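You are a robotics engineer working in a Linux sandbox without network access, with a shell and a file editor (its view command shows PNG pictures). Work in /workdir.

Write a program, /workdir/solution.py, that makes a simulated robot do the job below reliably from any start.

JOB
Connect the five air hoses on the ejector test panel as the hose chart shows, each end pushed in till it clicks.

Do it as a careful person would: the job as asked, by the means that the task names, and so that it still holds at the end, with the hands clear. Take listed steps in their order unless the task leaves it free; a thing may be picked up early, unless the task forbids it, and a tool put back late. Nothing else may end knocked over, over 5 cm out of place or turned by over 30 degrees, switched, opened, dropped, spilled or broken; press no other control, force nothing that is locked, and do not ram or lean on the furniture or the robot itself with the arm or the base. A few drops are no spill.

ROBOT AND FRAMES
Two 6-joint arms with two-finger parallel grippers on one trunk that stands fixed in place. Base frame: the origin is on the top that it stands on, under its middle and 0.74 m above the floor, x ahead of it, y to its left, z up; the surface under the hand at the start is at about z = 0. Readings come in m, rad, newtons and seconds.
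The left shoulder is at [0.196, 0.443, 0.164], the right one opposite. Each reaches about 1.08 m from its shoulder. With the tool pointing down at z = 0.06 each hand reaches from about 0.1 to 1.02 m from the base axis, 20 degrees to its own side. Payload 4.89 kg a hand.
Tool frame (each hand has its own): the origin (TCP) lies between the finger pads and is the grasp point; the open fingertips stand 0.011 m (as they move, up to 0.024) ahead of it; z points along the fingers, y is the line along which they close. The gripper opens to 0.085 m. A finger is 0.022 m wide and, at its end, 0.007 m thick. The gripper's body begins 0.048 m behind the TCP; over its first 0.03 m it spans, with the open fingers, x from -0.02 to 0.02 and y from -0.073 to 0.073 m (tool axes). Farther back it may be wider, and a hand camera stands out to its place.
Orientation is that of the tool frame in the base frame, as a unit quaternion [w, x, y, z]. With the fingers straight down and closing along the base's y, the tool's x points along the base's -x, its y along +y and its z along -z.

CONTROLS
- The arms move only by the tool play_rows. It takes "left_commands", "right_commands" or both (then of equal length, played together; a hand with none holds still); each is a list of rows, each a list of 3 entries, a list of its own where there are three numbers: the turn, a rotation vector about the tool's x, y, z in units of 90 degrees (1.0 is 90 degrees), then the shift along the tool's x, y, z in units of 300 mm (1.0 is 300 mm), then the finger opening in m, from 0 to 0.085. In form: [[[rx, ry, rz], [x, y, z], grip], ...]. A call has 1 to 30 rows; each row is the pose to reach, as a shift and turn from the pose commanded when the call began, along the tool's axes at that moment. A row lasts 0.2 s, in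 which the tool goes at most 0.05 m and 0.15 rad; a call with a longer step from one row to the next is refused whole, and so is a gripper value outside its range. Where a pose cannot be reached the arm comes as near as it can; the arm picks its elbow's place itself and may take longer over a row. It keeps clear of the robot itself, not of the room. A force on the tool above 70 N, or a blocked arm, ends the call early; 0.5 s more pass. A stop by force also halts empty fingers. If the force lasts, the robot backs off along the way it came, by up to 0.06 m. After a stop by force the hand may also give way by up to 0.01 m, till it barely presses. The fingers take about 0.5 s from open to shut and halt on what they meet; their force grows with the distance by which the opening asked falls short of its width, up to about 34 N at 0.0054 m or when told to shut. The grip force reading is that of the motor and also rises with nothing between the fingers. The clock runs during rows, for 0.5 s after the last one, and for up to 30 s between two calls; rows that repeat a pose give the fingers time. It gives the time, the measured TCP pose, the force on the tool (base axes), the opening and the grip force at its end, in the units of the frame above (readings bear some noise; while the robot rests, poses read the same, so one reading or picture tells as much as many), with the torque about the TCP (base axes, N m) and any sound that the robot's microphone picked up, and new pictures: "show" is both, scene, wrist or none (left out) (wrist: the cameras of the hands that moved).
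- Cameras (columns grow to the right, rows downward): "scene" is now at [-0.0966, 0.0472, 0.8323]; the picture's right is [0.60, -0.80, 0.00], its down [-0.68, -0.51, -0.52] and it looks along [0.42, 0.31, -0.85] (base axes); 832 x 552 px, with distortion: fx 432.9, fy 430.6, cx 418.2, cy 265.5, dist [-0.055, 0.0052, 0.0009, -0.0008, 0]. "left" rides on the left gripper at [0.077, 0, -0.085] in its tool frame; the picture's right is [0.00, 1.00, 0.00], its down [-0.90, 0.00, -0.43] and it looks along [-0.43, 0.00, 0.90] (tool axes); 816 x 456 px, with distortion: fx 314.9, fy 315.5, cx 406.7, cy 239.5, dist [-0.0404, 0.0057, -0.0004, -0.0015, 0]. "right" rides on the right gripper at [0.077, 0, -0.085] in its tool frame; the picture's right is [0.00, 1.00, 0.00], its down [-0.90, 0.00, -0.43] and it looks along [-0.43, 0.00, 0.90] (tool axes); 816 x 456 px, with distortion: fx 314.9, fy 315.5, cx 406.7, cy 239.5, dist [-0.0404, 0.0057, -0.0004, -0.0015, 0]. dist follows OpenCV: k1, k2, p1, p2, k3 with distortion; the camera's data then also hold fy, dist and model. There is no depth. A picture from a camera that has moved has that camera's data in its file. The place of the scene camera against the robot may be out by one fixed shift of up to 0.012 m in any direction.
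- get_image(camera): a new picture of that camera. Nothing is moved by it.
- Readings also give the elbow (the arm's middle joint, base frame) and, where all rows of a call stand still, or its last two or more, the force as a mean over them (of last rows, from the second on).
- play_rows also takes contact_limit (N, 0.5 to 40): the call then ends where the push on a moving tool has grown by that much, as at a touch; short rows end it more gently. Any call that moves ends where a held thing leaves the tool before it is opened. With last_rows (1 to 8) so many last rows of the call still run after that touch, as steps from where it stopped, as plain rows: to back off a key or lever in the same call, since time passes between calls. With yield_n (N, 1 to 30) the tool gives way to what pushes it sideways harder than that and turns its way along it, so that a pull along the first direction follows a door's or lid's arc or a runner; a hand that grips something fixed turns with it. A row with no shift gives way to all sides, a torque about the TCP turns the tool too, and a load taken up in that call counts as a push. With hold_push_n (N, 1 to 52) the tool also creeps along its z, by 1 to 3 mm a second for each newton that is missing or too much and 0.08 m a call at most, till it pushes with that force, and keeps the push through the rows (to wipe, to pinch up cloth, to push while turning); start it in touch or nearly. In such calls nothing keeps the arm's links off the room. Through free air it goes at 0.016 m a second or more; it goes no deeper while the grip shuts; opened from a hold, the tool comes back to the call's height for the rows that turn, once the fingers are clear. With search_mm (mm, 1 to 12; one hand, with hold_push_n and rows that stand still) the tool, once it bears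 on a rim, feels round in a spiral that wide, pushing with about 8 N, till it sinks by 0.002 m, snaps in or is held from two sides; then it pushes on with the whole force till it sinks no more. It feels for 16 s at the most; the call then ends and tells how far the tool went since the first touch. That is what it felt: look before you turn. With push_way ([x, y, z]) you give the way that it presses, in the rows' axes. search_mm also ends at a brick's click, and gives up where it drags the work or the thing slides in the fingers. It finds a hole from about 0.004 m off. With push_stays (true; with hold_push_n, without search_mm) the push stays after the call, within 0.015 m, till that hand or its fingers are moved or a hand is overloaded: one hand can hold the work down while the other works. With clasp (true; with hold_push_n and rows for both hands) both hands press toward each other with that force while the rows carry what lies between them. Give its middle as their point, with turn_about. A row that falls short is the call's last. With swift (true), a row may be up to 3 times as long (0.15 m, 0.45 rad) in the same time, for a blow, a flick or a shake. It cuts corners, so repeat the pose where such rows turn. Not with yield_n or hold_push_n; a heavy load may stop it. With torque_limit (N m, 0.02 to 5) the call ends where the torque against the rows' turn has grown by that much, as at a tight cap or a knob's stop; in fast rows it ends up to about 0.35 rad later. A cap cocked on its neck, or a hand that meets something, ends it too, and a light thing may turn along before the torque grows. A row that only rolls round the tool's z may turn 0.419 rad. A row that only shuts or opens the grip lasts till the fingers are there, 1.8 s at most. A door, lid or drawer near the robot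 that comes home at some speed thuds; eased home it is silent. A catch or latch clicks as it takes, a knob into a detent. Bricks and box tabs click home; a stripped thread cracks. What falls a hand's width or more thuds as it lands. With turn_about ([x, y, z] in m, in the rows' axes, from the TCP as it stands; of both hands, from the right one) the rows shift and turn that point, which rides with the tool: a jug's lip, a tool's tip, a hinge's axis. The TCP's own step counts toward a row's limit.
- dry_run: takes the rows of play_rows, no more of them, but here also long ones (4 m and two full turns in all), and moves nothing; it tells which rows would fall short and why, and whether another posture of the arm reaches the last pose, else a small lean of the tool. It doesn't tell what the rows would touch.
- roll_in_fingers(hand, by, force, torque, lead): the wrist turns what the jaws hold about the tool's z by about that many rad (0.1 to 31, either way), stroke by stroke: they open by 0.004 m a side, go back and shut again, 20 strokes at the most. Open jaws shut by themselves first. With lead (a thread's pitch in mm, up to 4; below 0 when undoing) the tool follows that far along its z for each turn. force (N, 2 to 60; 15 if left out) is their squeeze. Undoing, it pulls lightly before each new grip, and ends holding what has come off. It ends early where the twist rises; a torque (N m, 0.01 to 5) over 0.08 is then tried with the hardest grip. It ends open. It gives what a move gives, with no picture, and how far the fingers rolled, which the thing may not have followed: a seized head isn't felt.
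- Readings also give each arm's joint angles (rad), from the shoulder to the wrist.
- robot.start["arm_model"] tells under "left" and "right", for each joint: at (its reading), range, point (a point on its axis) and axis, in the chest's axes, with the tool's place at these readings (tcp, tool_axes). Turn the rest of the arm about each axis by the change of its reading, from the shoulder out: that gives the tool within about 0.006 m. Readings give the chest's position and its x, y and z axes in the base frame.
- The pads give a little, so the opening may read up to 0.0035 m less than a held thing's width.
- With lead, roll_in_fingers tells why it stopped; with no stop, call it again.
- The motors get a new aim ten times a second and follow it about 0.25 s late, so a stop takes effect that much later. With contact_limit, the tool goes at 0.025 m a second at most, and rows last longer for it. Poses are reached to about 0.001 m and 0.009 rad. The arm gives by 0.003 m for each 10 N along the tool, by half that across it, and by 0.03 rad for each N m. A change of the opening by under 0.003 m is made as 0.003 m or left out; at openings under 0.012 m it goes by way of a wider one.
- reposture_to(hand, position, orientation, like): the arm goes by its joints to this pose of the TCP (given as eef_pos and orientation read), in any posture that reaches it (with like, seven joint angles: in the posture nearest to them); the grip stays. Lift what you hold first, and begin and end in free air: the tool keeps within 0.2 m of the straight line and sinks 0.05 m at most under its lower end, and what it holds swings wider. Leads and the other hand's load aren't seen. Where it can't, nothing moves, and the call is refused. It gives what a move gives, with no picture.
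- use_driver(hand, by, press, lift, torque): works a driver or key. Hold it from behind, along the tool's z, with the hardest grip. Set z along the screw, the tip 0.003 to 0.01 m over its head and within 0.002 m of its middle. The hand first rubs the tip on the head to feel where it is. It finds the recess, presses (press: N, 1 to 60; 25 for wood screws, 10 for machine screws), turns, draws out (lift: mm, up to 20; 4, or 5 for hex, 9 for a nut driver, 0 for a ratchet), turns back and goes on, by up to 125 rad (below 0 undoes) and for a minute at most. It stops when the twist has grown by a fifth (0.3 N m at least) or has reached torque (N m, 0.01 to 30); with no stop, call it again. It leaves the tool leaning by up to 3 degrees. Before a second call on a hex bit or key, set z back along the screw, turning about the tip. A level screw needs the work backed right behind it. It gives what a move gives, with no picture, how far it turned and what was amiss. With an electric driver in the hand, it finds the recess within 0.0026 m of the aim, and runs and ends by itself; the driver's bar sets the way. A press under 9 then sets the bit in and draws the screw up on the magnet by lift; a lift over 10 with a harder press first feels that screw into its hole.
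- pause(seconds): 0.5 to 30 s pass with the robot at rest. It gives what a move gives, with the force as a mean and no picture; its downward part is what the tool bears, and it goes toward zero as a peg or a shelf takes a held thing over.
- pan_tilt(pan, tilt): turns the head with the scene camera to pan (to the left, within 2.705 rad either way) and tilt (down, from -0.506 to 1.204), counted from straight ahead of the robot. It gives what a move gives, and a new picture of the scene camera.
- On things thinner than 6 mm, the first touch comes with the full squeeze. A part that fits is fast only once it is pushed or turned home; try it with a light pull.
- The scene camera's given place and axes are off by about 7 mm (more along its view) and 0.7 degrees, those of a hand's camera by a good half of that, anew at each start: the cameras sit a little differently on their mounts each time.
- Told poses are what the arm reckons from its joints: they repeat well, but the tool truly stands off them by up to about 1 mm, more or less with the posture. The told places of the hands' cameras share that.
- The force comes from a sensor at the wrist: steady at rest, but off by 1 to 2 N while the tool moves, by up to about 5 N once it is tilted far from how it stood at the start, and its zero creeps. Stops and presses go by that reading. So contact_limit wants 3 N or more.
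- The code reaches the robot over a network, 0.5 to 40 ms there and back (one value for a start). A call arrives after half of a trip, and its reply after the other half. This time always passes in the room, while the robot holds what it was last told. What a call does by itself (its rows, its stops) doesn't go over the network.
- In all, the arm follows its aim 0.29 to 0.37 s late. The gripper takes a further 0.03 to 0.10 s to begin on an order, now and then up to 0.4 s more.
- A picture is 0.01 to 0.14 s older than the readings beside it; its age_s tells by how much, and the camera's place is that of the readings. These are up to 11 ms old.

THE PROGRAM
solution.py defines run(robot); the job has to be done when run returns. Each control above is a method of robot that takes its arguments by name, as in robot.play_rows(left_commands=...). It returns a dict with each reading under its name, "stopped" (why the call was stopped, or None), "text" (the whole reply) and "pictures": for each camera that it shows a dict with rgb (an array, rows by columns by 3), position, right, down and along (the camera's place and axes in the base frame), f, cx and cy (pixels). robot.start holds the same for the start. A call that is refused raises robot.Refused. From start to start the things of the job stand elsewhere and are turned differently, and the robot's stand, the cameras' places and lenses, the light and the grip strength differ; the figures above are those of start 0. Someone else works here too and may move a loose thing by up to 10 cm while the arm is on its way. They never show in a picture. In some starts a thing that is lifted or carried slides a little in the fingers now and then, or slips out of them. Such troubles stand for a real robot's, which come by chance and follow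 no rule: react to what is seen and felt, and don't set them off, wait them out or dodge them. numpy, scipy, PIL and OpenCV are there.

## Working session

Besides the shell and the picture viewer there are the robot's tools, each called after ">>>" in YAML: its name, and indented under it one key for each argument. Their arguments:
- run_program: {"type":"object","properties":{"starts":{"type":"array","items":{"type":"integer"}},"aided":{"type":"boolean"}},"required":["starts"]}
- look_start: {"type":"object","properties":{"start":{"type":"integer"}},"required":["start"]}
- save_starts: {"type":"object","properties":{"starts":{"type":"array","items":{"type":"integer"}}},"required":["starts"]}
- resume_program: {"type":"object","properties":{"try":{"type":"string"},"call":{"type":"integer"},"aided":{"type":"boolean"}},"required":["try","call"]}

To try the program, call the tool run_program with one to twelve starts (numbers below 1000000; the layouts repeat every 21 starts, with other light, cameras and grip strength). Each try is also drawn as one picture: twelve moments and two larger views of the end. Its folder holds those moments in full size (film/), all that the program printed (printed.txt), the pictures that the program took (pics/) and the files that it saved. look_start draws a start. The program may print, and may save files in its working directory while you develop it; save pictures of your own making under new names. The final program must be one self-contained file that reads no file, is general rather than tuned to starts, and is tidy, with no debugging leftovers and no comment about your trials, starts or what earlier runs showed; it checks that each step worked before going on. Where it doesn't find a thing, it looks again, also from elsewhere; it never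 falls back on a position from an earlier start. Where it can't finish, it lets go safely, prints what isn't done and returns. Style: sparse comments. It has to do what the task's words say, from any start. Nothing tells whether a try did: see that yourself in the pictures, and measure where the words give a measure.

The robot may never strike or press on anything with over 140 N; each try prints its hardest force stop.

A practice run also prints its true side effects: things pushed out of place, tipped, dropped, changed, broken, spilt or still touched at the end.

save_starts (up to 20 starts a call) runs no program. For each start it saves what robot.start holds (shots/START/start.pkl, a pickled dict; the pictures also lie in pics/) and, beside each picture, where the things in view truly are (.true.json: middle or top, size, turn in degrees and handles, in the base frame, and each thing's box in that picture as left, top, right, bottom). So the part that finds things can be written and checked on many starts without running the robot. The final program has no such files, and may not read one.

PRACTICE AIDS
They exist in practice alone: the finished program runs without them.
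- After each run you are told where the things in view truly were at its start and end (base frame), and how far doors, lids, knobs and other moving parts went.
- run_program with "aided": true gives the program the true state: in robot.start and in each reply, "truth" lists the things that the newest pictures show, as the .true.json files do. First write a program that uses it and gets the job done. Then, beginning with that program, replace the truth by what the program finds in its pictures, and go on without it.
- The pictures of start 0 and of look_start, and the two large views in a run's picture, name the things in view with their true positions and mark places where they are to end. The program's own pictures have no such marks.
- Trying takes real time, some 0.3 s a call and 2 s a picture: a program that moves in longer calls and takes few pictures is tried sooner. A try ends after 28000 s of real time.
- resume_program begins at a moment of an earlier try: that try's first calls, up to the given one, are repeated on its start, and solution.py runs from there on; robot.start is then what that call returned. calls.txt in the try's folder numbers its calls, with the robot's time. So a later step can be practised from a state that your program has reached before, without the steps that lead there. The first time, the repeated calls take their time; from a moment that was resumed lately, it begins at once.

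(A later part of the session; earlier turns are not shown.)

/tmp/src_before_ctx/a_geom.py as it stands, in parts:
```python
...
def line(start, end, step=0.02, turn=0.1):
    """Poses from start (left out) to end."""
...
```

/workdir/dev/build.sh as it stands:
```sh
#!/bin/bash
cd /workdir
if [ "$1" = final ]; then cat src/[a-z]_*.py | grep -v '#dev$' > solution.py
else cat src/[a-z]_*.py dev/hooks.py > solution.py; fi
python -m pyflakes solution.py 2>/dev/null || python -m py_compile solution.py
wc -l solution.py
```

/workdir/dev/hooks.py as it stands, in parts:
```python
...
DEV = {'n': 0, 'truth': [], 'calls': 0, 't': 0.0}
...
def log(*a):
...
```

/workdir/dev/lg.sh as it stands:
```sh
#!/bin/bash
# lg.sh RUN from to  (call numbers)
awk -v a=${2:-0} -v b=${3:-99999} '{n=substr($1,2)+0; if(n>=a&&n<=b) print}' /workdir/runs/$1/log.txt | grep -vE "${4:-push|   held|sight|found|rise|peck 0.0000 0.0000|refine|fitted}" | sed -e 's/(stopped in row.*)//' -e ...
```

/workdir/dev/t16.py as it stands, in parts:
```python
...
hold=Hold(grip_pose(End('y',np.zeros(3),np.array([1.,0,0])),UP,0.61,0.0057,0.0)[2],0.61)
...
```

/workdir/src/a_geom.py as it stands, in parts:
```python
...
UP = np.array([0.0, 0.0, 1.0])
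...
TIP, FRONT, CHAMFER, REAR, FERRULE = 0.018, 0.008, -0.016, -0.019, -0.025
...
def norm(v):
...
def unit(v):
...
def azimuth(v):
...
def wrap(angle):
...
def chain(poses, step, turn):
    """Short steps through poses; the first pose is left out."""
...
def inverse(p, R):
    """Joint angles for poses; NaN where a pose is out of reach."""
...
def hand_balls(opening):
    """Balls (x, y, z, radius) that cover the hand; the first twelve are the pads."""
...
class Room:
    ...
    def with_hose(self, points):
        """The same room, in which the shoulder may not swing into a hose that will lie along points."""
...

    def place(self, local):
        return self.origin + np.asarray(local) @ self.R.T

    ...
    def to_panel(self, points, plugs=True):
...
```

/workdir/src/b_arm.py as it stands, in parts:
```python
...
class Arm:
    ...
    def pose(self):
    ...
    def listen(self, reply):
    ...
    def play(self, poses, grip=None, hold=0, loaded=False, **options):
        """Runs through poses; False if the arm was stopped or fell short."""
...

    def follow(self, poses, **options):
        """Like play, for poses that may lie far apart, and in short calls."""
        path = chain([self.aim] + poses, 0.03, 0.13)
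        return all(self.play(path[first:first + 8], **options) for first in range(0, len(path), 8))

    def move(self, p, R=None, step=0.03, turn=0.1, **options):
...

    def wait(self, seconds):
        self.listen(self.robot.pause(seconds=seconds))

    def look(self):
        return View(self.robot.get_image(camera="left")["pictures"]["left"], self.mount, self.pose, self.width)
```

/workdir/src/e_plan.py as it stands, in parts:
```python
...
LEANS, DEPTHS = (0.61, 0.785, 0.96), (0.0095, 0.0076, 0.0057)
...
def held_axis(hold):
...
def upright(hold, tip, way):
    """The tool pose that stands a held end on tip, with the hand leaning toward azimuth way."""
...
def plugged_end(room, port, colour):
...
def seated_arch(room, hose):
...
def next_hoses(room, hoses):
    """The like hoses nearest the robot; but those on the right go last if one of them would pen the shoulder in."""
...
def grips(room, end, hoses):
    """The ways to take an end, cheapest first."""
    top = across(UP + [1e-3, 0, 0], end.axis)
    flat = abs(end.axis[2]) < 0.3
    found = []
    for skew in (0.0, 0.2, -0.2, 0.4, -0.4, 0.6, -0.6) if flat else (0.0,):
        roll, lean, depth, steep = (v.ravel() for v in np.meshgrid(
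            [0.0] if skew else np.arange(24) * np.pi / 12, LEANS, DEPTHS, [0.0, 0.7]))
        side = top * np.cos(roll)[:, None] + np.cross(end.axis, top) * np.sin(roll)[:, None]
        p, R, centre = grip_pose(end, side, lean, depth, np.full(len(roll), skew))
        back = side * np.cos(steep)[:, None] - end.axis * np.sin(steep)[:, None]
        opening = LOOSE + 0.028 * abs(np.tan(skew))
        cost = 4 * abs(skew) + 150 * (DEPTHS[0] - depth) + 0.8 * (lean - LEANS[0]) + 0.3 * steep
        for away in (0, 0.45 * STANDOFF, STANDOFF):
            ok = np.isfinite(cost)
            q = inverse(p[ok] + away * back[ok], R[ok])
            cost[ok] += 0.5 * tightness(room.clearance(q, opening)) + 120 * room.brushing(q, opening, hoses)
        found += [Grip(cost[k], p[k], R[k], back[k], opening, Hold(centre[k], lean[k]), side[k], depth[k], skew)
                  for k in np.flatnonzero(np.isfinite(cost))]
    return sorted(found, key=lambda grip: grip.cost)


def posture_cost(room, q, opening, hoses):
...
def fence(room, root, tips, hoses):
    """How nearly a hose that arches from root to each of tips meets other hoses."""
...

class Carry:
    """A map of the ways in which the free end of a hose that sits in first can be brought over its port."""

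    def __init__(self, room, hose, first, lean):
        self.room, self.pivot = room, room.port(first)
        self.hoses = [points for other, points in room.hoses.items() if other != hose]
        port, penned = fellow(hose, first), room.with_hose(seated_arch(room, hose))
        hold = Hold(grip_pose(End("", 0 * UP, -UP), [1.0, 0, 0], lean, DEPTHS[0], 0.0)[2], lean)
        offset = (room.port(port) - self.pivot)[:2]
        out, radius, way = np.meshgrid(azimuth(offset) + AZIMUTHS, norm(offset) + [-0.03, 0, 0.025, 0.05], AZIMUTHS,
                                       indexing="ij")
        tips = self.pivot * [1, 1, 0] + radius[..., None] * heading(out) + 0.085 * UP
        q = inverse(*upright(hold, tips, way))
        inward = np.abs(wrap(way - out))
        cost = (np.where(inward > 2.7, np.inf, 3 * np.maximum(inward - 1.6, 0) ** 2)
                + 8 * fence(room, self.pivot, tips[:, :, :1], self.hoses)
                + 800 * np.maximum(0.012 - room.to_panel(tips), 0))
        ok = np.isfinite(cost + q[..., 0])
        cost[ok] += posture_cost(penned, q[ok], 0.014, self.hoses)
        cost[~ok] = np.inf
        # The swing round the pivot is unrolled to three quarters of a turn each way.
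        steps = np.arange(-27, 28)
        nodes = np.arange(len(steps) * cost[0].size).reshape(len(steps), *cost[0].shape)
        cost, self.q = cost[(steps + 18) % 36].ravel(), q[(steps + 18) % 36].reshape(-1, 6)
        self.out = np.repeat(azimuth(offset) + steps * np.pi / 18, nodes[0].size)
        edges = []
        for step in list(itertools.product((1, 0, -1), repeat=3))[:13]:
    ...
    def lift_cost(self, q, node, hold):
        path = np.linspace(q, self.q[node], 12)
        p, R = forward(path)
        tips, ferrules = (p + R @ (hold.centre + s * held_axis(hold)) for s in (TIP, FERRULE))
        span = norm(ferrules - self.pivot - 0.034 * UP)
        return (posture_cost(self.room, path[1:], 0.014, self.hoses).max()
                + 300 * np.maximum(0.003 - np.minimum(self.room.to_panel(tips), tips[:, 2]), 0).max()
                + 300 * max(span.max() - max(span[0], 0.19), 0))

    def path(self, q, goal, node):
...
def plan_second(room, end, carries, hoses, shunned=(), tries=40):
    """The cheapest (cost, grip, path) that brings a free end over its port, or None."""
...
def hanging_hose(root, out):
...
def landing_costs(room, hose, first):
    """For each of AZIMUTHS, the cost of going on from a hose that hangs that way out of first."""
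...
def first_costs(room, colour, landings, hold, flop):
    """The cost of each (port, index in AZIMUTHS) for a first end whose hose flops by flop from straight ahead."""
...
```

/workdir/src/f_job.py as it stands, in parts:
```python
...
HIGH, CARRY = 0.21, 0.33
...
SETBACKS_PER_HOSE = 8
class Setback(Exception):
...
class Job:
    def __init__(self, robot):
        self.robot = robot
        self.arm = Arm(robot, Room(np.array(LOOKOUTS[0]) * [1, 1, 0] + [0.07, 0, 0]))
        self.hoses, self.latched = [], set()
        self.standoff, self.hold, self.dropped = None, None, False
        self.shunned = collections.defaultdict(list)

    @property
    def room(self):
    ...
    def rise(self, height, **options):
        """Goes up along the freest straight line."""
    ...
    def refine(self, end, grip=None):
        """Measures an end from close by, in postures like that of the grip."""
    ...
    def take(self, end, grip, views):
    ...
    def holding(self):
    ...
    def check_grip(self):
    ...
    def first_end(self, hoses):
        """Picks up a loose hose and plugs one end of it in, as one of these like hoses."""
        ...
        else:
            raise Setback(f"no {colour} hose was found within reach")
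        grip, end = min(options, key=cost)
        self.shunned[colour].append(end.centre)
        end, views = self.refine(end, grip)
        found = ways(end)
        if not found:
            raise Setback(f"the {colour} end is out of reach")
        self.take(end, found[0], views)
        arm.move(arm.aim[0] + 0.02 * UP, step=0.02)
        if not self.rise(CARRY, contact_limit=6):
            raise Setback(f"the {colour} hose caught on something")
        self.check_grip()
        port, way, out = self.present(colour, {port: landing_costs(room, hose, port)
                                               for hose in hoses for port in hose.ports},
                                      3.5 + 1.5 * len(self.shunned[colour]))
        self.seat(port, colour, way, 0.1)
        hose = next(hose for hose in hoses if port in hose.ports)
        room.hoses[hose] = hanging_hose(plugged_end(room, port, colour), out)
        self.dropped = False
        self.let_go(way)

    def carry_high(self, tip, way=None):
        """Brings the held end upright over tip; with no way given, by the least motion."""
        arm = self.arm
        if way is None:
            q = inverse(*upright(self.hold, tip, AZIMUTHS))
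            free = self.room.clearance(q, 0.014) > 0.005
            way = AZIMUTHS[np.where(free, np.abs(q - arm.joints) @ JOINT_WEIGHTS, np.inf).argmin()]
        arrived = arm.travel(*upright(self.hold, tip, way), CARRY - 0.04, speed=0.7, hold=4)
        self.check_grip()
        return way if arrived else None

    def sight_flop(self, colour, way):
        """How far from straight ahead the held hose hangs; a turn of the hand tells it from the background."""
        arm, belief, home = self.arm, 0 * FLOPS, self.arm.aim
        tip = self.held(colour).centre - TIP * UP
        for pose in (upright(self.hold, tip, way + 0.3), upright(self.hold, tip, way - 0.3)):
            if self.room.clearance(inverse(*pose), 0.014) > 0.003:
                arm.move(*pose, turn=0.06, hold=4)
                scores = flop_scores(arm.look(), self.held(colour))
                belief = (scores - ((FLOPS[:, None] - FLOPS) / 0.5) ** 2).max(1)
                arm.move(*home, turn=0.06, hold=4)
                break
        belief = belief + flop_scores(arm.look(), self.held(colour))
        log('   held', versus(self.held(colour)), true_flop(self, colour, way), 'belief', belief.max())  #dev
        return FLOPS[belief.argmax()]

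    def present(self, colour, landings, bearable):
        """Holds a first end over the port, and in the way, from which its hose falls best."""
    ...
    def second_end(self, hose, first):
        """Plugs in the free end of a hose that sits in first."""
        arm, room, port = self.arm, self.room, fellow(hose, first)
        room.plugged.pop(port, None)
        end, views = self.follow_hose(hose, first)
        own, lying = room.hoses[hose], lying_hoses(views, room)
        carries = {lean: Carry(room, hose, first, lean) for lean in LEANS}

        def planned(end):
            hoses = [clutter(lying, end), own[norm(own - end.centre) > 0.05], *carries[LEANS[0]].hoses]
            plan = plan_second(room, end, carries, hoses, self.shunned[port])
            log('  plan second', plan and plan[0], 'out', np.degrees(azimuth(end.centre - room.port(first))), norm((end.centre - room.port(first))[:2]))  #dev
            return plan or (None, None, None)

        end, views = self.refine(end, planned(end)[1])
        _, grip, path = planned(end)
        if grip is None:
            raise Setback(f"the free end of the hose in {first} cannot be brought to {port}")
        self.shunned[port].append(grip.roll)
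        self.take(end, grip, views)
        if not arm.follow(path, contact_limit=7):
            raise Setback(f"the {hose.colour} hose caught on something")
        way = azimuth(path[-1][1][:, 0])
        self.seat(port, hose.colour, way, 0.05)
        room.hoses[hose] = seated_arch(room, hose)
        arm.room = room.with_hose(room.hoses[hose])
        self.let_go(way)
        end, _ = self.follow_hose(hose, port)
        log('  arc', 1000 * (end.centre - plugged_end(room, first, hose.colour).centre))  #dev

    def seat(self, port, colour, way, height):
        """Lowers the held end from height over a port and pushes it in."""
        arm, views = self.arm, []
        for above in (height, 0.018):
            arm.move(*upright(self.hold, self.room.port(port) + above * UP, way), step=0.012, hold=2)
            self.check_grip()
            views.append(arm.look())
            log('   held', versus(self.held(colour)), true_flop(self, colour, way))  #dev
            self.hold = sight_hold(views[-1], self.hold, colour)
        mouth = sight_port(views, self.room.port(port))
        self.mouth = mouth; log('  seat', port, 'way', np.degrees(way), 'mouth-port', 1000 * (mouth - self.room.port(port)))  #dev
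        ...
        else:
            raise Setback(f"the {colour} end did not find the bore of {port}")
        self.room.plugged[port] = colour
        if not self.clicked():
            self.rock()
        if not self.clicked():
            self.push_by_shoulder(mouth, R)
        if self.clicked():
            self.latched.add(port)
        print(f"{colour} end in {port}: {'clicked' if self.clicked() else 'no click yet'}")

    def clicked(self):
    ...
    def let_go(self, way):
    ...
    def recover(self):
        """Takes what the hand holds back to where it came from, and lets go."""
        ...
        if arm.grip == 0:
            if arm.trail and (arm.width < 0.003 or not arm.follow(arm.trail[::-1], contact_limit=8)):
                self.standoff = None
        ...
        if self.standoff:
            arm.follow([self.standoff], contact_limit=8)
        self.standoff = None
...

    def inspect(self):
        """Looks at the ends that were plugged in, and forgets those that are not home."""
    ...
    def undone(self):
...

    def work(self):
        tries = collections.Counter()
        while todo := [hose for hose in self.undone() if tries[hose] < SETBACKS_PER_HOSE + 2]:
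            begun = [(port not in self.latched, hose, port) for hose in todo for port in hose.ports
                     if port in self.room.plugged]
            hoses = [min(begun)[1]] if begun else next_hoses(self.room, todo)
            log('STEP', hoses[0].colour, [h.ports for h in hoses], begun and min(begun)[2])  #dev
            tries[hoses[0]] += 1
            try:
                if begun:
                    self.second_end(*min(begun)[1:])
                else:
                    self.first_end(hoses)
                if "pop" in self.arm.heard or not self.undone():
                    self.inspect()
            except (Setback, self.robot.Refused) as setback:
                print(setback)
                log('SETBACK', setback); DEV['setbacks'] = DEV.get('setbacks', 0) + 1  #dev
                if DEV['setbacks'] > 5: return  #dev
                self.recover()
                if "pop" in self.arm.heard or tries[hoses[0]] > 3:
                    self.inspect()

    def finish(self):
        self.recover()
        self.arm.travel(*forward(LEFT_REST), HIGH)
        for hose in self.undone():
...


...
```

```bash
cd /workdir; export OMP_NUM_THREADS=1; python - <<'E'
def sub(s,a,b):
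    assert s.count(a)==1,(s.count(a),a)
    return s.replace(a,b)
s=open('src/a_geom.py').read()
s=sub(s,'''    def place(self, local):''','''    def without(self, hose):
        room = copy.copy(self)
        room.plugged = {port: colour for port, colour in self.plugged.items() if port not in hose.ports}
        room.hoses = {other: points for other, points in self.hoses.items() if other != hose}
        return room

    def place(self, local):''')
open('src/a_geom.py','w').write(s)

s=open('src/b_arm.py').read()
s=sub(s,'''    def follow(self, poses, **options):
        """Like play, for poses that may lie far apart, and in short calls."""
        path = chain([self.aim] + poses, 0.03, 0.13)
        return all(self.play(path[first:first + 8], **options) for first in range(0, len(path), 8))
''','''    def follow(self, poses, limit, carry_on=lambda: True):
        """Like play, but gently and in short calls, with a check after each."""
        path = chain([self.aim] + poses, 0.03, 0.13)
        return all(self.play(path[k:k + 6], contact_limit=limit) and carry_on() for k in range(0, len(path), 6))
''')
s=sub(s,'''    def wait(self, seconds):
        self.listen(self.robot.pause(seconds=seconds))

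''','')
open('src/b_arm.py','w').write(s)

s=open('src/e_plan.py').read()
s=sub(s,'''        cost = 4 * abs(skew) + 150 * (DEPTHS[0] - depth) + 0.8 * (lean - LEANS[0]) + 0.3 * steep
''','''        pads = p[:, 2] + (R[:, 2] @ hand_balls(opening)[:12, :3].T).min(1) - room.origin[2]
        cost = (4 * abs(skew) + 150 * (DEPTHS[0] - depth) + 0.8 * (lean - LEANS[0]) + 0.3 * steep
                + 900 * (1 - back[:, 2]) * np.maximum(0.009 - pads, 0))
''')
s=sub(s,'''class Carry:''','''def strain(p, R, hold, pivot):
    """How tightly the hand draws a hose that sits in the port at pivot, and winds it round a finger."""
    axis = held_axis(hold)
    run = ((pivot + 0.059 * UP - p)[..., None, :] @ R)[..., 0, :] - hold.centre - (FERRULE - 0.03) * axis
    wound = np.arctan2(np.abs(run[..., 1]), run @ np.cross(axis, [0, 1, 0])) - np.pi / 2
    wound = np.maximum(wound, 0) * np.where(run @ axis < 0, norm(np.cross(unit(run), axis)), 1)
    return 3 * wound ** 2 + 20 * (wound > 1.15) + 200 * np.maximum(norm(run) + 0.012 * wound - 0.16, 0)


class Carry:''')
s=sub(s,'''        q = inverse(*upright(hold, tips, way))
        inward = np.abs(wrap(way - out))
        cost = (np.where(inward > 2.7, np.inf, 3 * np.maximum(inward - 1.6, 0) ** 2)
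                + 8 * fence(room, self.pivot, tips[:, :, :1], self.hoses)
                + 800 * np.maximum(0.012 - room.to_panel(tips), 0))
        ok = np.isfinite(cost + q[..., 0])
''','''        poses = upright(hold, tips, way)
        q, cost = inverse(*poses), strain(*poses, hold, self.pivot)
        ok = np.isfinite(q[..., 0]) & (cost < 20)
        cost += 8 * fence(room, self.pivot, tips[:, :, :1], self.hoses) + 800 * np.maximum(0.012 - room.to_panel(tips), 0)
''')
s=sub(s,'''        tips, ferrules = (p + R @ (hold.centre + s * held_axis(hold)) for s in (TIP, FERRULE))
        span = norm(ferrules - self.pivot - 0.034 * UP)
        return (posture_cost(self.room, path[1:], 0.014, self.hoses).max()
                + 300 * np.maximum(0.003 - np.minimum(self.room.to_panel(tips), tips[:, 2]), 0).max()
                + 300 * max(span.max() - max(span[0], 0.19), 0))
''','''        tips, strains = p + R @ (hold.centre + TIP * held_axis(hold)), strain(p, R, hold, self.pivot)
        return (posture_cost(self.room, path[1:], 0.014, self.hoses).max() + strains.max() - min(strains[0], 2)
                + 300 * np.maximum(0.003 - np.minimum(self.room.to_panel(tips), tips[:, 2]), 0).max())
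''')
open('src/e_plan.py','w').write(s)

s=open('src/f_job.py').read()
s=sub(s,'''        self.take(end, found[0], views)
        arm.move(arm.aim[0] + 0.02 * UP, step=0.02)
        if not self.rise(CARRY, contact_limit=6):
            raise Setback(f"the {colour} hose caught on something")
        self.check_grip()
        port, way, out = self.present(colour, {port: landing_costs(room, hose, port)
                                               for hose in hoses for port in hose.ports},
                                      3.5 + 1.5 * len(self.shunned[colour]))
        self.seat(port, colour, way, 0.1)
        hose = next(hose for hose in hoses if port in hose.ports)
        room.hoses[hose] = hanging_hose(plugged_end(room, port, colour), out)
        self.dropped = False
        self.let_go(way)
''','''        self.take(end, found[0], views)
        arm.move(arm.aim[0] + 0.02 * UP, step=0.02)
        self.plug_first(hoses, 4.5 + 1.5 * self.setbacks[hoses[0]])

    def replug(self, hose, port):
        """Draws a first end out of its port again, by a grip from which its hose will fall better."""
        arm, cleared, own = self.arm, self.room.without(hose), self.room.hoses[hose]
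        end, out = plugged_end(cleared, port, hose.colour), azimuth(own[len(own) // 3] - own[0])
        landings = {port: landing_costs(cleared, hose, port) for port in hose.ports}
        found = grips(self.room, end, [own[norm(own - end.centre) > 0.06], *cleared.hoses.values()])
        if not found:
            raise Setback(f"the {hose.colour} end in {port} is out of reach")

        @functools.cache
        def outlook(way):
            flop = wrap(out - way - np.pi)
            costs = first_costs(cleared, hose.colour, landings, found[0].hold, np.clip(flop, -1.3, 1.3))
            return min(costs.values(), default=20) + 5 * max(abs(flop) - 1.2, 0)

        grip = min(found, key=lambda grip: grip.cost + outlook(round(azimuth(grip.roll), 3)))
        log('  replug', 'out', np.degrees(out), 'way', np.degrees(azimuth(grip.roll)), 'outlook', outlook(round(azimuth(grip.roll), 3)))  #dev
        self.rise(HIGH)
        end, views = self.refine(end, grip)
        self.take(end, grip, views)
        arm.room, self.dropped = cleared, True
        self.latched -= set(hose.ports)
        arm.move(arm.aim[0] + 0.02 * UP, step=0.003, loaded=True)
        arm.heard.discard("pop")
        self.plug_first([hose], np.inf)

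    def plug_first(self, hoses, bearable):
        """Lifts the held hose clear and plugs the held end in."""
        room, colour = self.room, hoses[0].colour
        if not self.rise(CARRY, contact_limit=6):
            raise Setback(f"the {colour} hose caught on something")
        self.check_grip()
        landings = {port: landing_costs(room, hose, port) for hose in hoses for port in hose.ports}
        port, way, out = self.present(colour, landings, bearable)
        self.seat(port, colour, way, 0.1)
        hose = next(hose for hose in hoses if port in hose.ports)
        room.hoses[hose] = hanging_hose(plugged_end(room, port, colour), out)
        self.dropped, self.snags[hose], self.shunned[hose] = False, 0, []
        self.let_go(way)
''')
s=sub(s,'''            plan = plan_second(room, end, carries, hoses, self.shunned[port])
''','''            plan = plan_second(room, end, carries, hoses, self.shunned[hose])
''')
s=sub(s,'''            return plan or (None, None, None)

        end, views = self.refine(end, planned(end)[1])
        _, grip, path = planned(end)
        if grip is None:
            raise Setback(f"the free end of the hose in {first} cannot be brought to {port}")
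        self.shunned[port].append(grip.roll)
        self.take(end, grip, views)
        if not arm.follow(path, contact_limit=7):
            raise Setback(f"the {hose.colour} hose caught on something")
''','''            if plan is None or plan[0] > 6 + 1.5 * self.setbacks[hose]:
                self.snags[hose] += 1
                raise Setback(f"the free end of the hose in {first} cannot be brought to {port}")
            return plan[1:]

        def slack():
            log('      carry', arm.pose[0], arm.force - zero, norm(arm.force - zero))  #dev
            return norm(arm.force - zero) < 5 and self.holding() and "pop" not in arm.heard

        end, views = self.refine(end, planned(end)[0])
        grip, path = planned(end)
        self.shunned[hose].append(grip.roll)
        self.take(end, grip, views)
        zero = arm.force
        if not arm.follow(path, 5, slack):
            self.check_grip()
            raise Setback(f"the {hose.colour} hose caught on something")
''')
s=sub(s,"not arm.follow(arm.trail[::-1], contact_limit=8)","not arm.follow(arm.trail[::-1], 10)")
s=sub(s,"arm.follow([self.standoff], contact_limit=8)","arm.follow([self.standoff], 15)")
s=sub(s,'''        self.shunned = collections.defaultdict(list)
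''','''        self.shunned = collections.defaultdict(list)
        self.setbacks, self.snags = collections.Counter(), collections.Counter()
''')
a=s.index('    def work(self)'); b=s.index('    def finish(self)')
s=s[:a]+'''    def work(self):
        while todo := [hose for hose in self.undone() if self.setbacks[hose] < SETBACKS_PER_HOSE]:
            begun = [(port not in self.latched, hose, port) for hose in todo for port in hose.ports
                     if port in self.room.plugged]
            loose, hose, port = min(begun) if begun else (None, next_hoses(self.room, todo)[0], None)
            log('STEP', hose, port, self.snags[hose])  #dev
            try:
                if not begun:
                    self.first_end(next_hoses(self.room, todo))
                elif loose or self.snags[hose] > 1:
                    self.replug(hose, port)
                else:
                    self.second_end(hose, port)
                if "pop" in self.arm.heard or not self.undone():
                    self.inspect()
            except (Setback, self.robot.Refused) as setback:
                print(setback)
                log('SETBACK', setback); DEV['setbacks'] = DEV.get('setbacks', 0) + 1  #dev
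                if DEV['setbacks'] > 7: return  #dev
                self.setbacks[hose] += 1
                self.snags[hose] += 1
                self.recover()
                if "pop" in self.arm.heard or self.setbacks[hose] > 2:
                    self.inspect()

'''+s[b:]
s=sub(s,'''        if self.clicked():
            self.latched.add(port)
        print(f"{colour} end in {port}: {'clicked' if self.clicked() else 'no click yet'}")
''','''        if not self.clicked():
            self.let_go(way)
            raise Setback(f"the {colour} end did not click in {port}")
        self.latched.add(port)
        print(f"the {colour} end clicked in {port}")
''')
open('src/f_job.py','w').write(s)
E
cd dev; (V=1 python t16.py 01 LY,RY,LB,RB,K) > /tmp/a.txt 2>&1 & (V=1 python t16.py 23 LY,LB,K,RY,RB > /tmp/b.txt 2>&1); wait; cat /tmp/a.txt /tmp/b.txt | sed 's/  seat.*//'
```

```text
[0.37, 0.403, 0] LY,RY,LB,RB,K
LY  180  0.7/1B/   0  0.7/1B/ -20  0.7/1B/ -40  0.7/1B/ -60  0.7/1B/ -80  1.0/1B/ -90  1.8/1B/ -90  3.4/LK/ 130  1.1/LK/ 130  1.0/LK/ 119
             1B land 998765679999742211136654210001124689
      LEFT BACK land 667777889999997665310011111223356666
RY  180  0.8/2B/-100  1.3/RK/-120  1.3/RK/-140  1.8/RK/-140  3.5/RK/  59  2.8/RK/  59  2.2/RK/  59  1.8/RK/  59  1.0/2B/   0  0.6/2B/   0
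             2B land 864211100001232110013689999999998999
     RIGHT BACK land 544433322211111111113589999999877776
LB  180  0.7/1A/ -60  0.8/1A/ -30  0.8/1A/ -49  0.9/1A/ -70  2.1/1A/-100  1.5/LT/ 130  1.1/LT/ 110  1.0/LT/  90  0.9/LT/  70  0.9/1A/  70
             1A land 999999999975211000000000000137999999
       LEFT OUT land 999999999986310011111111222334566789
RB  180  1.3/2A/ -70  1.7/RT/-120  2.1/RT/-120  3.5/RT/-150  2.9/RT/  80  2.5/RT/  80  2.1/RT/  80  1.8/RT/  80  1.6/RT/  80  1.4/2A/   0
             2A land 999999973100000000001247999999999999
      RIGHT OUT land 986433322222111111123567789999999999
 K  180  0.5/PP/ -40  0.5/PP/ -60  0.9/PP/ -70  1.9/PP/ -90  2.8/AR/ 110  2.0/AR/  99  1.0/AR/  80  0.9/AR/  59  1.4/PP/  59  1.4/PP/  39
              P land 999999999732111246763100012599999999
            AIR land 999999995210013689998654444557999999
[0.37, 0.353, 0] LY,RY,LB,RB,K
LY  180  0.9/1B/  -9  0.9/1B/ -30  0.9/1B/ -49  0.9/1B/ -70  0.9/1B/ -90  1.0/1B/-100  1.7/1B/-110  3.6/1B/-110  5.2/1B/ -20  1.6/LK/  99
             1B land 886544578999743211236654210012357899
      LEFT BACK land 788888899999987665310011111223456667
RY  180  0.9/2B/-100  0.9/2B/-120  1.5/RK/-130  1.6/RK/-150  2.5/RK/-160  2.9/RK/ -40  2.3/RK/  70  1.4/2B/  -9  0.6/2B/  -9  0.6/2B/ -30
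             2B land 642100000001232110013689999999998888
     RIGHT BACK land 222333332221111111113689999997533222
LB  180  0.7/1A/ -60  0.8/1A/ -30  0.8/1A/ -49  0.9/1A/ -70  2.1/1A/-100  1.8/LT/ 119  0.9/LT/ 110  1.0/LT/  99  1.0/LT/  80  1.0/1A/  70
             1A land 999999999975311100000000000137999999
       LEFT OUT land 999999999986310011111111222344566789
RB  180  1.3/2A/ -70  1.9/RT/-120  2.3/RT/-120  3.4/RT/  90  2.8/RT/  90  2.6/RT/  90  2.2/RT/  90  1.9/RT/  90  1.8/RT/  80  1.8/RT/  59
             2A land 999999995100000000001247999999999999
      RIGHT OUT land 986443322222211111123567789999999999
 K  180  0.5/PP/ -40  0.5/PP/ -60  0.9/PP/ -70  1.9/PP/ -90  2.8/AR/ 110  2.0/AR/  99  1.0/AR/  80  0.9/AR/  59  0.9/AR/  49  1.4/PP/  39
              P land 999999999732111246763100012599999999
            AIR land 999999995210013689997643333445899999
[0.37, 0.453, 0] LY,LB,K,RY,RB
LY  180  0.5/1B/   0  0.5/1B/ -20  0.5/1B/ -40  0.5/1B/ -60  0.5/1B/ -80  0.6/1B/ -60  0.6/1B/ -80  1.1/LK/ 150  1.1/LK/ 140  1.1/LK/ 119
             1B land 788888899999742211246775310000000135
      LEFT BACK land 333456789999998875311011111222344554
LB  180  0.7/1A/ -80  0.7/1A/ -90  0.8/1A/ -49  0.8/1A/ -70  0.8/1A/ -90  1.3/LT/ 130  0.7/LT/ 110  0.8/LT/  99  0.8/LT/  80  0.9/1A/  70
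             1A land 999767899974211000000000000137999999
       LEFT OUT land 999999999986310001111111112223456789
 K  180  0.5/PP/ -40  0.5/PP/ -60  0.5/PP/ -80  0.5/PP/-100  0.6/PP/-110  1.7/AR/  90  0.8/AR/  80  0.7/AR/  59  1.3/PP/  59  0.7/AR/  20
              P land 987889987642111134653100012599999999
            AIR land 999999963100013689998654445557999999
RY  180  1.7/RK/-100  1.7/RK/-120  2.2/RK/-120  6.4/RK/-120  6.9/RK/  49  4.1/RK/  49  3.3/RK/  39  2.8/RK/  39  2.3/RK/  39  1.9/2B/ -20
             2B land 998642211001232111369999999999988899
     RIGHT BACK land 765543332222211111123699999999888888
RB  180  2.7/2A/-100  2.9/RT/ -80  2.9/RT/-100  2.9/RT/-120  3.5/RT/-130  4.9/RT/  59  4.3/RT/  59  3.9/RT/  59  3.5/RT/  59  3.3/RT/  59
             2A land 999999973100000001236999999999999999
      RIGHT OUT land 998665544443333333332223599999999999
[0.32, 0.453, 0] LY,LB,K,RY,RB
LY   91  2.3/LK/ -20  2.8/LK/ -20  3.4/LK/ -20  4.4/LK/ -20  5.2/1B/ -60  6.0/LK/   0  6.1/LK/ 140  1.8/LK/ 140  1.2/LK/ 140  1.2/LK/ 119
             1B land 899999999999853221236654334445667778
      LEFT BACK land 655677789999998876311111112223344566
LB   91  0.7/1A/ -80  0.8/1A/ -80  0.8/1A/ -49  0.8/1A/ -70  1.4/1A/ -80  1.4/LT/ 119  0.8/LT/ 110  0.8/LT/  99  1.1/LT/  90  1.3/LT/ 110
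             1A land 999999999975211000000000000137999999
       LEFT OUT land 999999999986310001111111112223445689
 K   91  0.6/PP/ -40  0.6/PP/ -60  0.6/PP/ -80  0.6/PP/-100  1.1/PP/-100  1.7/AR/  90  0.8/AR/  80  0.7/AR/  70  1.0/AR/  30  0.7/AR/  20
              P land 998899987642111134653100012599999999
            AIR land 999999963100013689999876533357999999
RY   43  1.7/RK/-100  1.7/RK/-120  2.2/RK/-120  6.5/RK/-120  9.5/2B/ -40  9.2/RK/  39  5.9/RK/  39  3.9/RK/  39  3.2/RK/  39  2.8/RK/  39
             2B land 999987532223443212479999999999999999
     RIGHT BACK land 887665443222211111123699999999999999
RB   43  2.9/RT/ -60  2.9/RT/ -80  2.9/RT/-100  2.9/RT/-120  3.7/RT/-120  5.3/RT/  59  4.7/RT/  59  4.1/RT/  49  3.7/RT/  49  3.4/RT/  49
             2A land 999999995200000001236999999999999999
      RIGHT OUT land 998665544443333333332223599999999999
```

```bash
cd /workdir; export OMP_NUM_THREADS=1; cat > dev/ed.py <<'E'
class F:
    def __init__(s,n): s.p='/workdir/src/'+n; s.t=open(s.p).read()
    def sub(s,a,b):
        assert s.t.count(a)==1,(s.t.count(a),a)
        s.t=s.t.replace(a,b); return s
    def span(s,a,b,new):
        i=s.t.index(a); j=s.t.index(b,i); s.t=s.t[:i]+new+s.t[j:]; return s
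    def __enter__(s): return s
    def __exit__(s,e,*a):
        if e is None: open(s.p,'w').write(s.t)
E
cd dev; python - <<'E'
from ed import F
with F('f_job.py') as f:
    f.sub('''        self.seat(port, colour, way, 0.1)
        hose = next(hose for hose in hoses if port in hose.ports)
        room.hoses[hose] = hanging_hose(plugged_end(room, port, colour), out)
        self.dropped, self.snags[hose], self.shunned[hose] = False, 0, []
        self.let_go(way)
''','''        hose = next(hose for hose in hoses if port in hose.ports)
        self.seat(hose, port, way, 0.1, hanging_hose(plugged_end(room, port, colour), out))
        self.dropped, self.snags[hose], self.shunned[hose] = False, 0, []
''')
    f.sub('''        self.seat(port, hose.colour, way, 0.05)
        room.hoses[hose] = seated_arch(room, hose)
        arm.room = room.with_hose(room.hoses[hose])
        self.let_go(way)
''','''        self.seat(hose, port, way, 0.05, seated_arch(room, hose))
        arm.room = room.with_hose(room.hoses[hose])
''')
    f.sub('''    def seat(self, port, colour, way, height):
        """Lowers the held end from height over a port and pushes it in."""
        arm, views = self.arm, []
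''','''    def seat(self, hose, port, way, height, line):
        """Lowers the held end from height over a port, pushes it in and lets go; the hose then lies along line."""
        arm, colour, views = self.arm, hose.colour, []
''')
    f.sub('''        self.room.plugged[port] = colour
''','''        self.room.plugged[port], self.room.hoses[hose] = colour, line
''')
    f.sub('''        if not self.clicked():
            self.let_go(way)
            raise''','''        self.let_go(way)
        if not self.clicked():
            raise''')
E
cd ..; dev/build.sh; cat > /tmp/snip.py <<'E'
job.snags[job.hoses[3]] = 2
job.work()
job.finish()
E
tail -5 runs/023_start10/log.txt | cut -c1-200; tail -3 runs/023_start10/calls.txt; dev/lg.sh 023_start10 600 640
```

```text
1799 solution.py
[671 1211s p183]   refine [0.3339 0.5161 0.0246] [-0.4866  0.404  -0.7746] (0.1731, 0.9615, 0.8800) err [ 0.9  1.1 -0.4] yaw 140/153.0 tilt 39.2/39
[671 1211s p183]   plan second None out 84.6258 0.1374
[671 1211s p183] SETBACK the free end of the hose in 2A cannot be brought to RIGHT OUT
[671 1211s p183]    rise 0 25 0.0000
[674 1218s p183] DONE 7 setbacks 6
673 1212.8 s play_rows
674 1213.7 s play_rows
675 1217.5 s play_rows
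[601 1080s p150]   traced 1.0000 [0.3297 0.5158 0.0222] [-0.5118  0.3632 -0.7786] err [-3.3  0.8 -2.8] yaw 145/153.0 tilt 38.9/39
[601 1080s p150]   arc [-11.0735 246.4235 -36.2715]
[609 1096s p154]   inspect 1B False False [ 0.5255 -0.2312  2.2338] [0.85 0.38 0.22 0.57]
[609 1096s p154]   inspect LEFT BACK False True [-0.0173 -0.6473  0.27  ] [0.55 0.83 0.85 0.51]
[609 1096s p154]   inspect 2B False True [-0.1971  0.3522  0.5761] [0.85 0.81 0.54 0.94]
[609 1096s p154]   inspect RIGHT BACK False True [ 0.8435  0.5452 -0.332 ] [0.9  0.48 1.   0.96]
[609 1096s p154]   inspect LEFT OUT False True [-0.4018 -0.2025  0.1953] [0.8  0.91 0.96 0.86]
[609 1096s p154]   inspect 1A False True [ 0.5154 -0.3501  1.732 ] [0.79 0.76 0.73 0.33]
[609 1096s p154]   inspect RIGHT OUT True False [0. 0. 0.] [0. 0. 0. 0.]
[609 1096s p154]   inspect 2A False True [0.2077 0.0702 0.8206] [0.75 0.96 0.9  0.27]
[609 1096s p154] STEP blue ((2A, RIGHT OUT)) 2A
[615 1107s p157]   traced 0.9630 [0.332  0.5192 0.024 ] [-0.5206  0.4498 -0.7257] err [-1.   4.2 -1. ] yaw 139/153.0 tilt 43.5/39
[615 1107s p157]   plan second None out 84.6452 0.1379
[621 1119s p160]   plan second None out 84.6453 0.1372
[621 1119s p160] SETBACK the free end of the hose in 2A cannot be brought to RIGHT OUT
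[631 1142s p164]   inspect 1B False True [ 0.664  -0.6528  1.2893] [0.42 0.54 0.71 0.81]
[631 1142s p164]   inspect LEFT BACK False True [ 0.0401 -0.1655  0.064 ] [0.87 0.92 0.22 0.88]
[631 1142s p164]   inspect 2B False True [0.028  0.1624 0.852 ] [0.96 0.92 0.77 0.94]
[631 1142s p164]   inspect RIGHT BACK False True [ 0.9591  0.4831 -0.0396] [0.96 1.   0.92 0.92]
[631 1142s p164]   inspect LEFT OUT False True [-0.2467 -0.463   0.6076] [0.94 0.94 0.98 0.88]
[631 1142s p164]   inspect 1A False True [ 0.9831 -0.4219  1.0691] [0.94 0.33 0.96 0.8 ]
[631 1142s p164]   inspect 2A False True [0.544  0.1442 0.9816] [0.88 0.54 0.96 0.75]
[631 1142s p164] STEP blue ((2A, RIGHT OUT)) 2A
[637 1150s p167]   traced 1.0000 [0.3309 0.5171 0.0232] [-0.5646  0.3763 -0.7346] err [-2.1  2.1 -1.8] yaw 146/153.0 tilt 42.7/39
```

```bash
cd /workdir; ls; wc -l src/*.py; cat /tmp/snip.py; cat dev/resume.py; cat dev/build.sh
```

```text
__pycache__
dev
pics
runs
shots
solution.py
src
start0
  321 src/a_geom.py
   95 src/b_arm.py
  192 src/c_view.py
  243 src/d_find.py
  270 src/e_plan.py
  622 src/f_job.py
 1743 total
job.snags[job.hoses[3]] = 2
job.work()
job.finish()
# usage: resume.py RUN VIEW snippet.py   -> solution.py with the job's state restored
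import sys,glob,pickle,base64,subprocess
run,n,snip=sys.argv[1:4]
d=pickle.load(open(glob.glob(f'/workdir/runs/{run}*/v_{int(n):03d}.pkl')[0],'rb'))
st={k:d.get(k) for k in ('mount','origin','yaw','plugged','hoses','hold','limit','latched')}
subprocess.run(['/workdir/dev/build.sh'])
open('/workdir/solution.py','a').write(f'''
import base64
STATE = pickle.loads(base64.b64decode("{base64.b64encode(pickle.dumps(st)).decode()}"))
def run(robot):
    job = Job(robot); arm = job.arm
    arm.room = room = Room(STATE['origin'], STATE['yaw']); arm.mount = STATE['mount']
    job.hoses = [Hose('yellow', ('1B', 'LEFT BACK')), Hose('yellow', ('2B', 'RIGHT BACK')), Hose('blue', ('1A', 'LEFT OUT')), Hose('blue', ('2A', 'RIGHT OUT')), Hose('black', ('P', 'AIR'))]
    room.plugged = STATE['plugged']; job.latched = STATE['latched'] or set(room.plugged)
    room.hoses = {{next(h for h in job.hoses if k == tuple(h) or k in h.ports): v for k, v in STATE['hoses'].items()}}
    if STATE['limit'] is not None: room.swing_limit = STATE['limit']
    if STATE['hold']: job.hold = Hold(*STATE['hold'])
    arm.grip = 0 if arm.width < 0.015 else LOOSE
'''+''.join('    '+l for l in open(snip)))
#!/bin/bash
cd /workdir
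if [ "$1" = final ]; then cat src/[a-z]_*.py | grep -v '#dev$' > solution.py
else cat src/[a-z]_*.py dev/hooks.py > solution.py; fi
python -m pyflakes solution.py 2>/dev/null || python -m py_compile solution.py
wc -l solution.py
```

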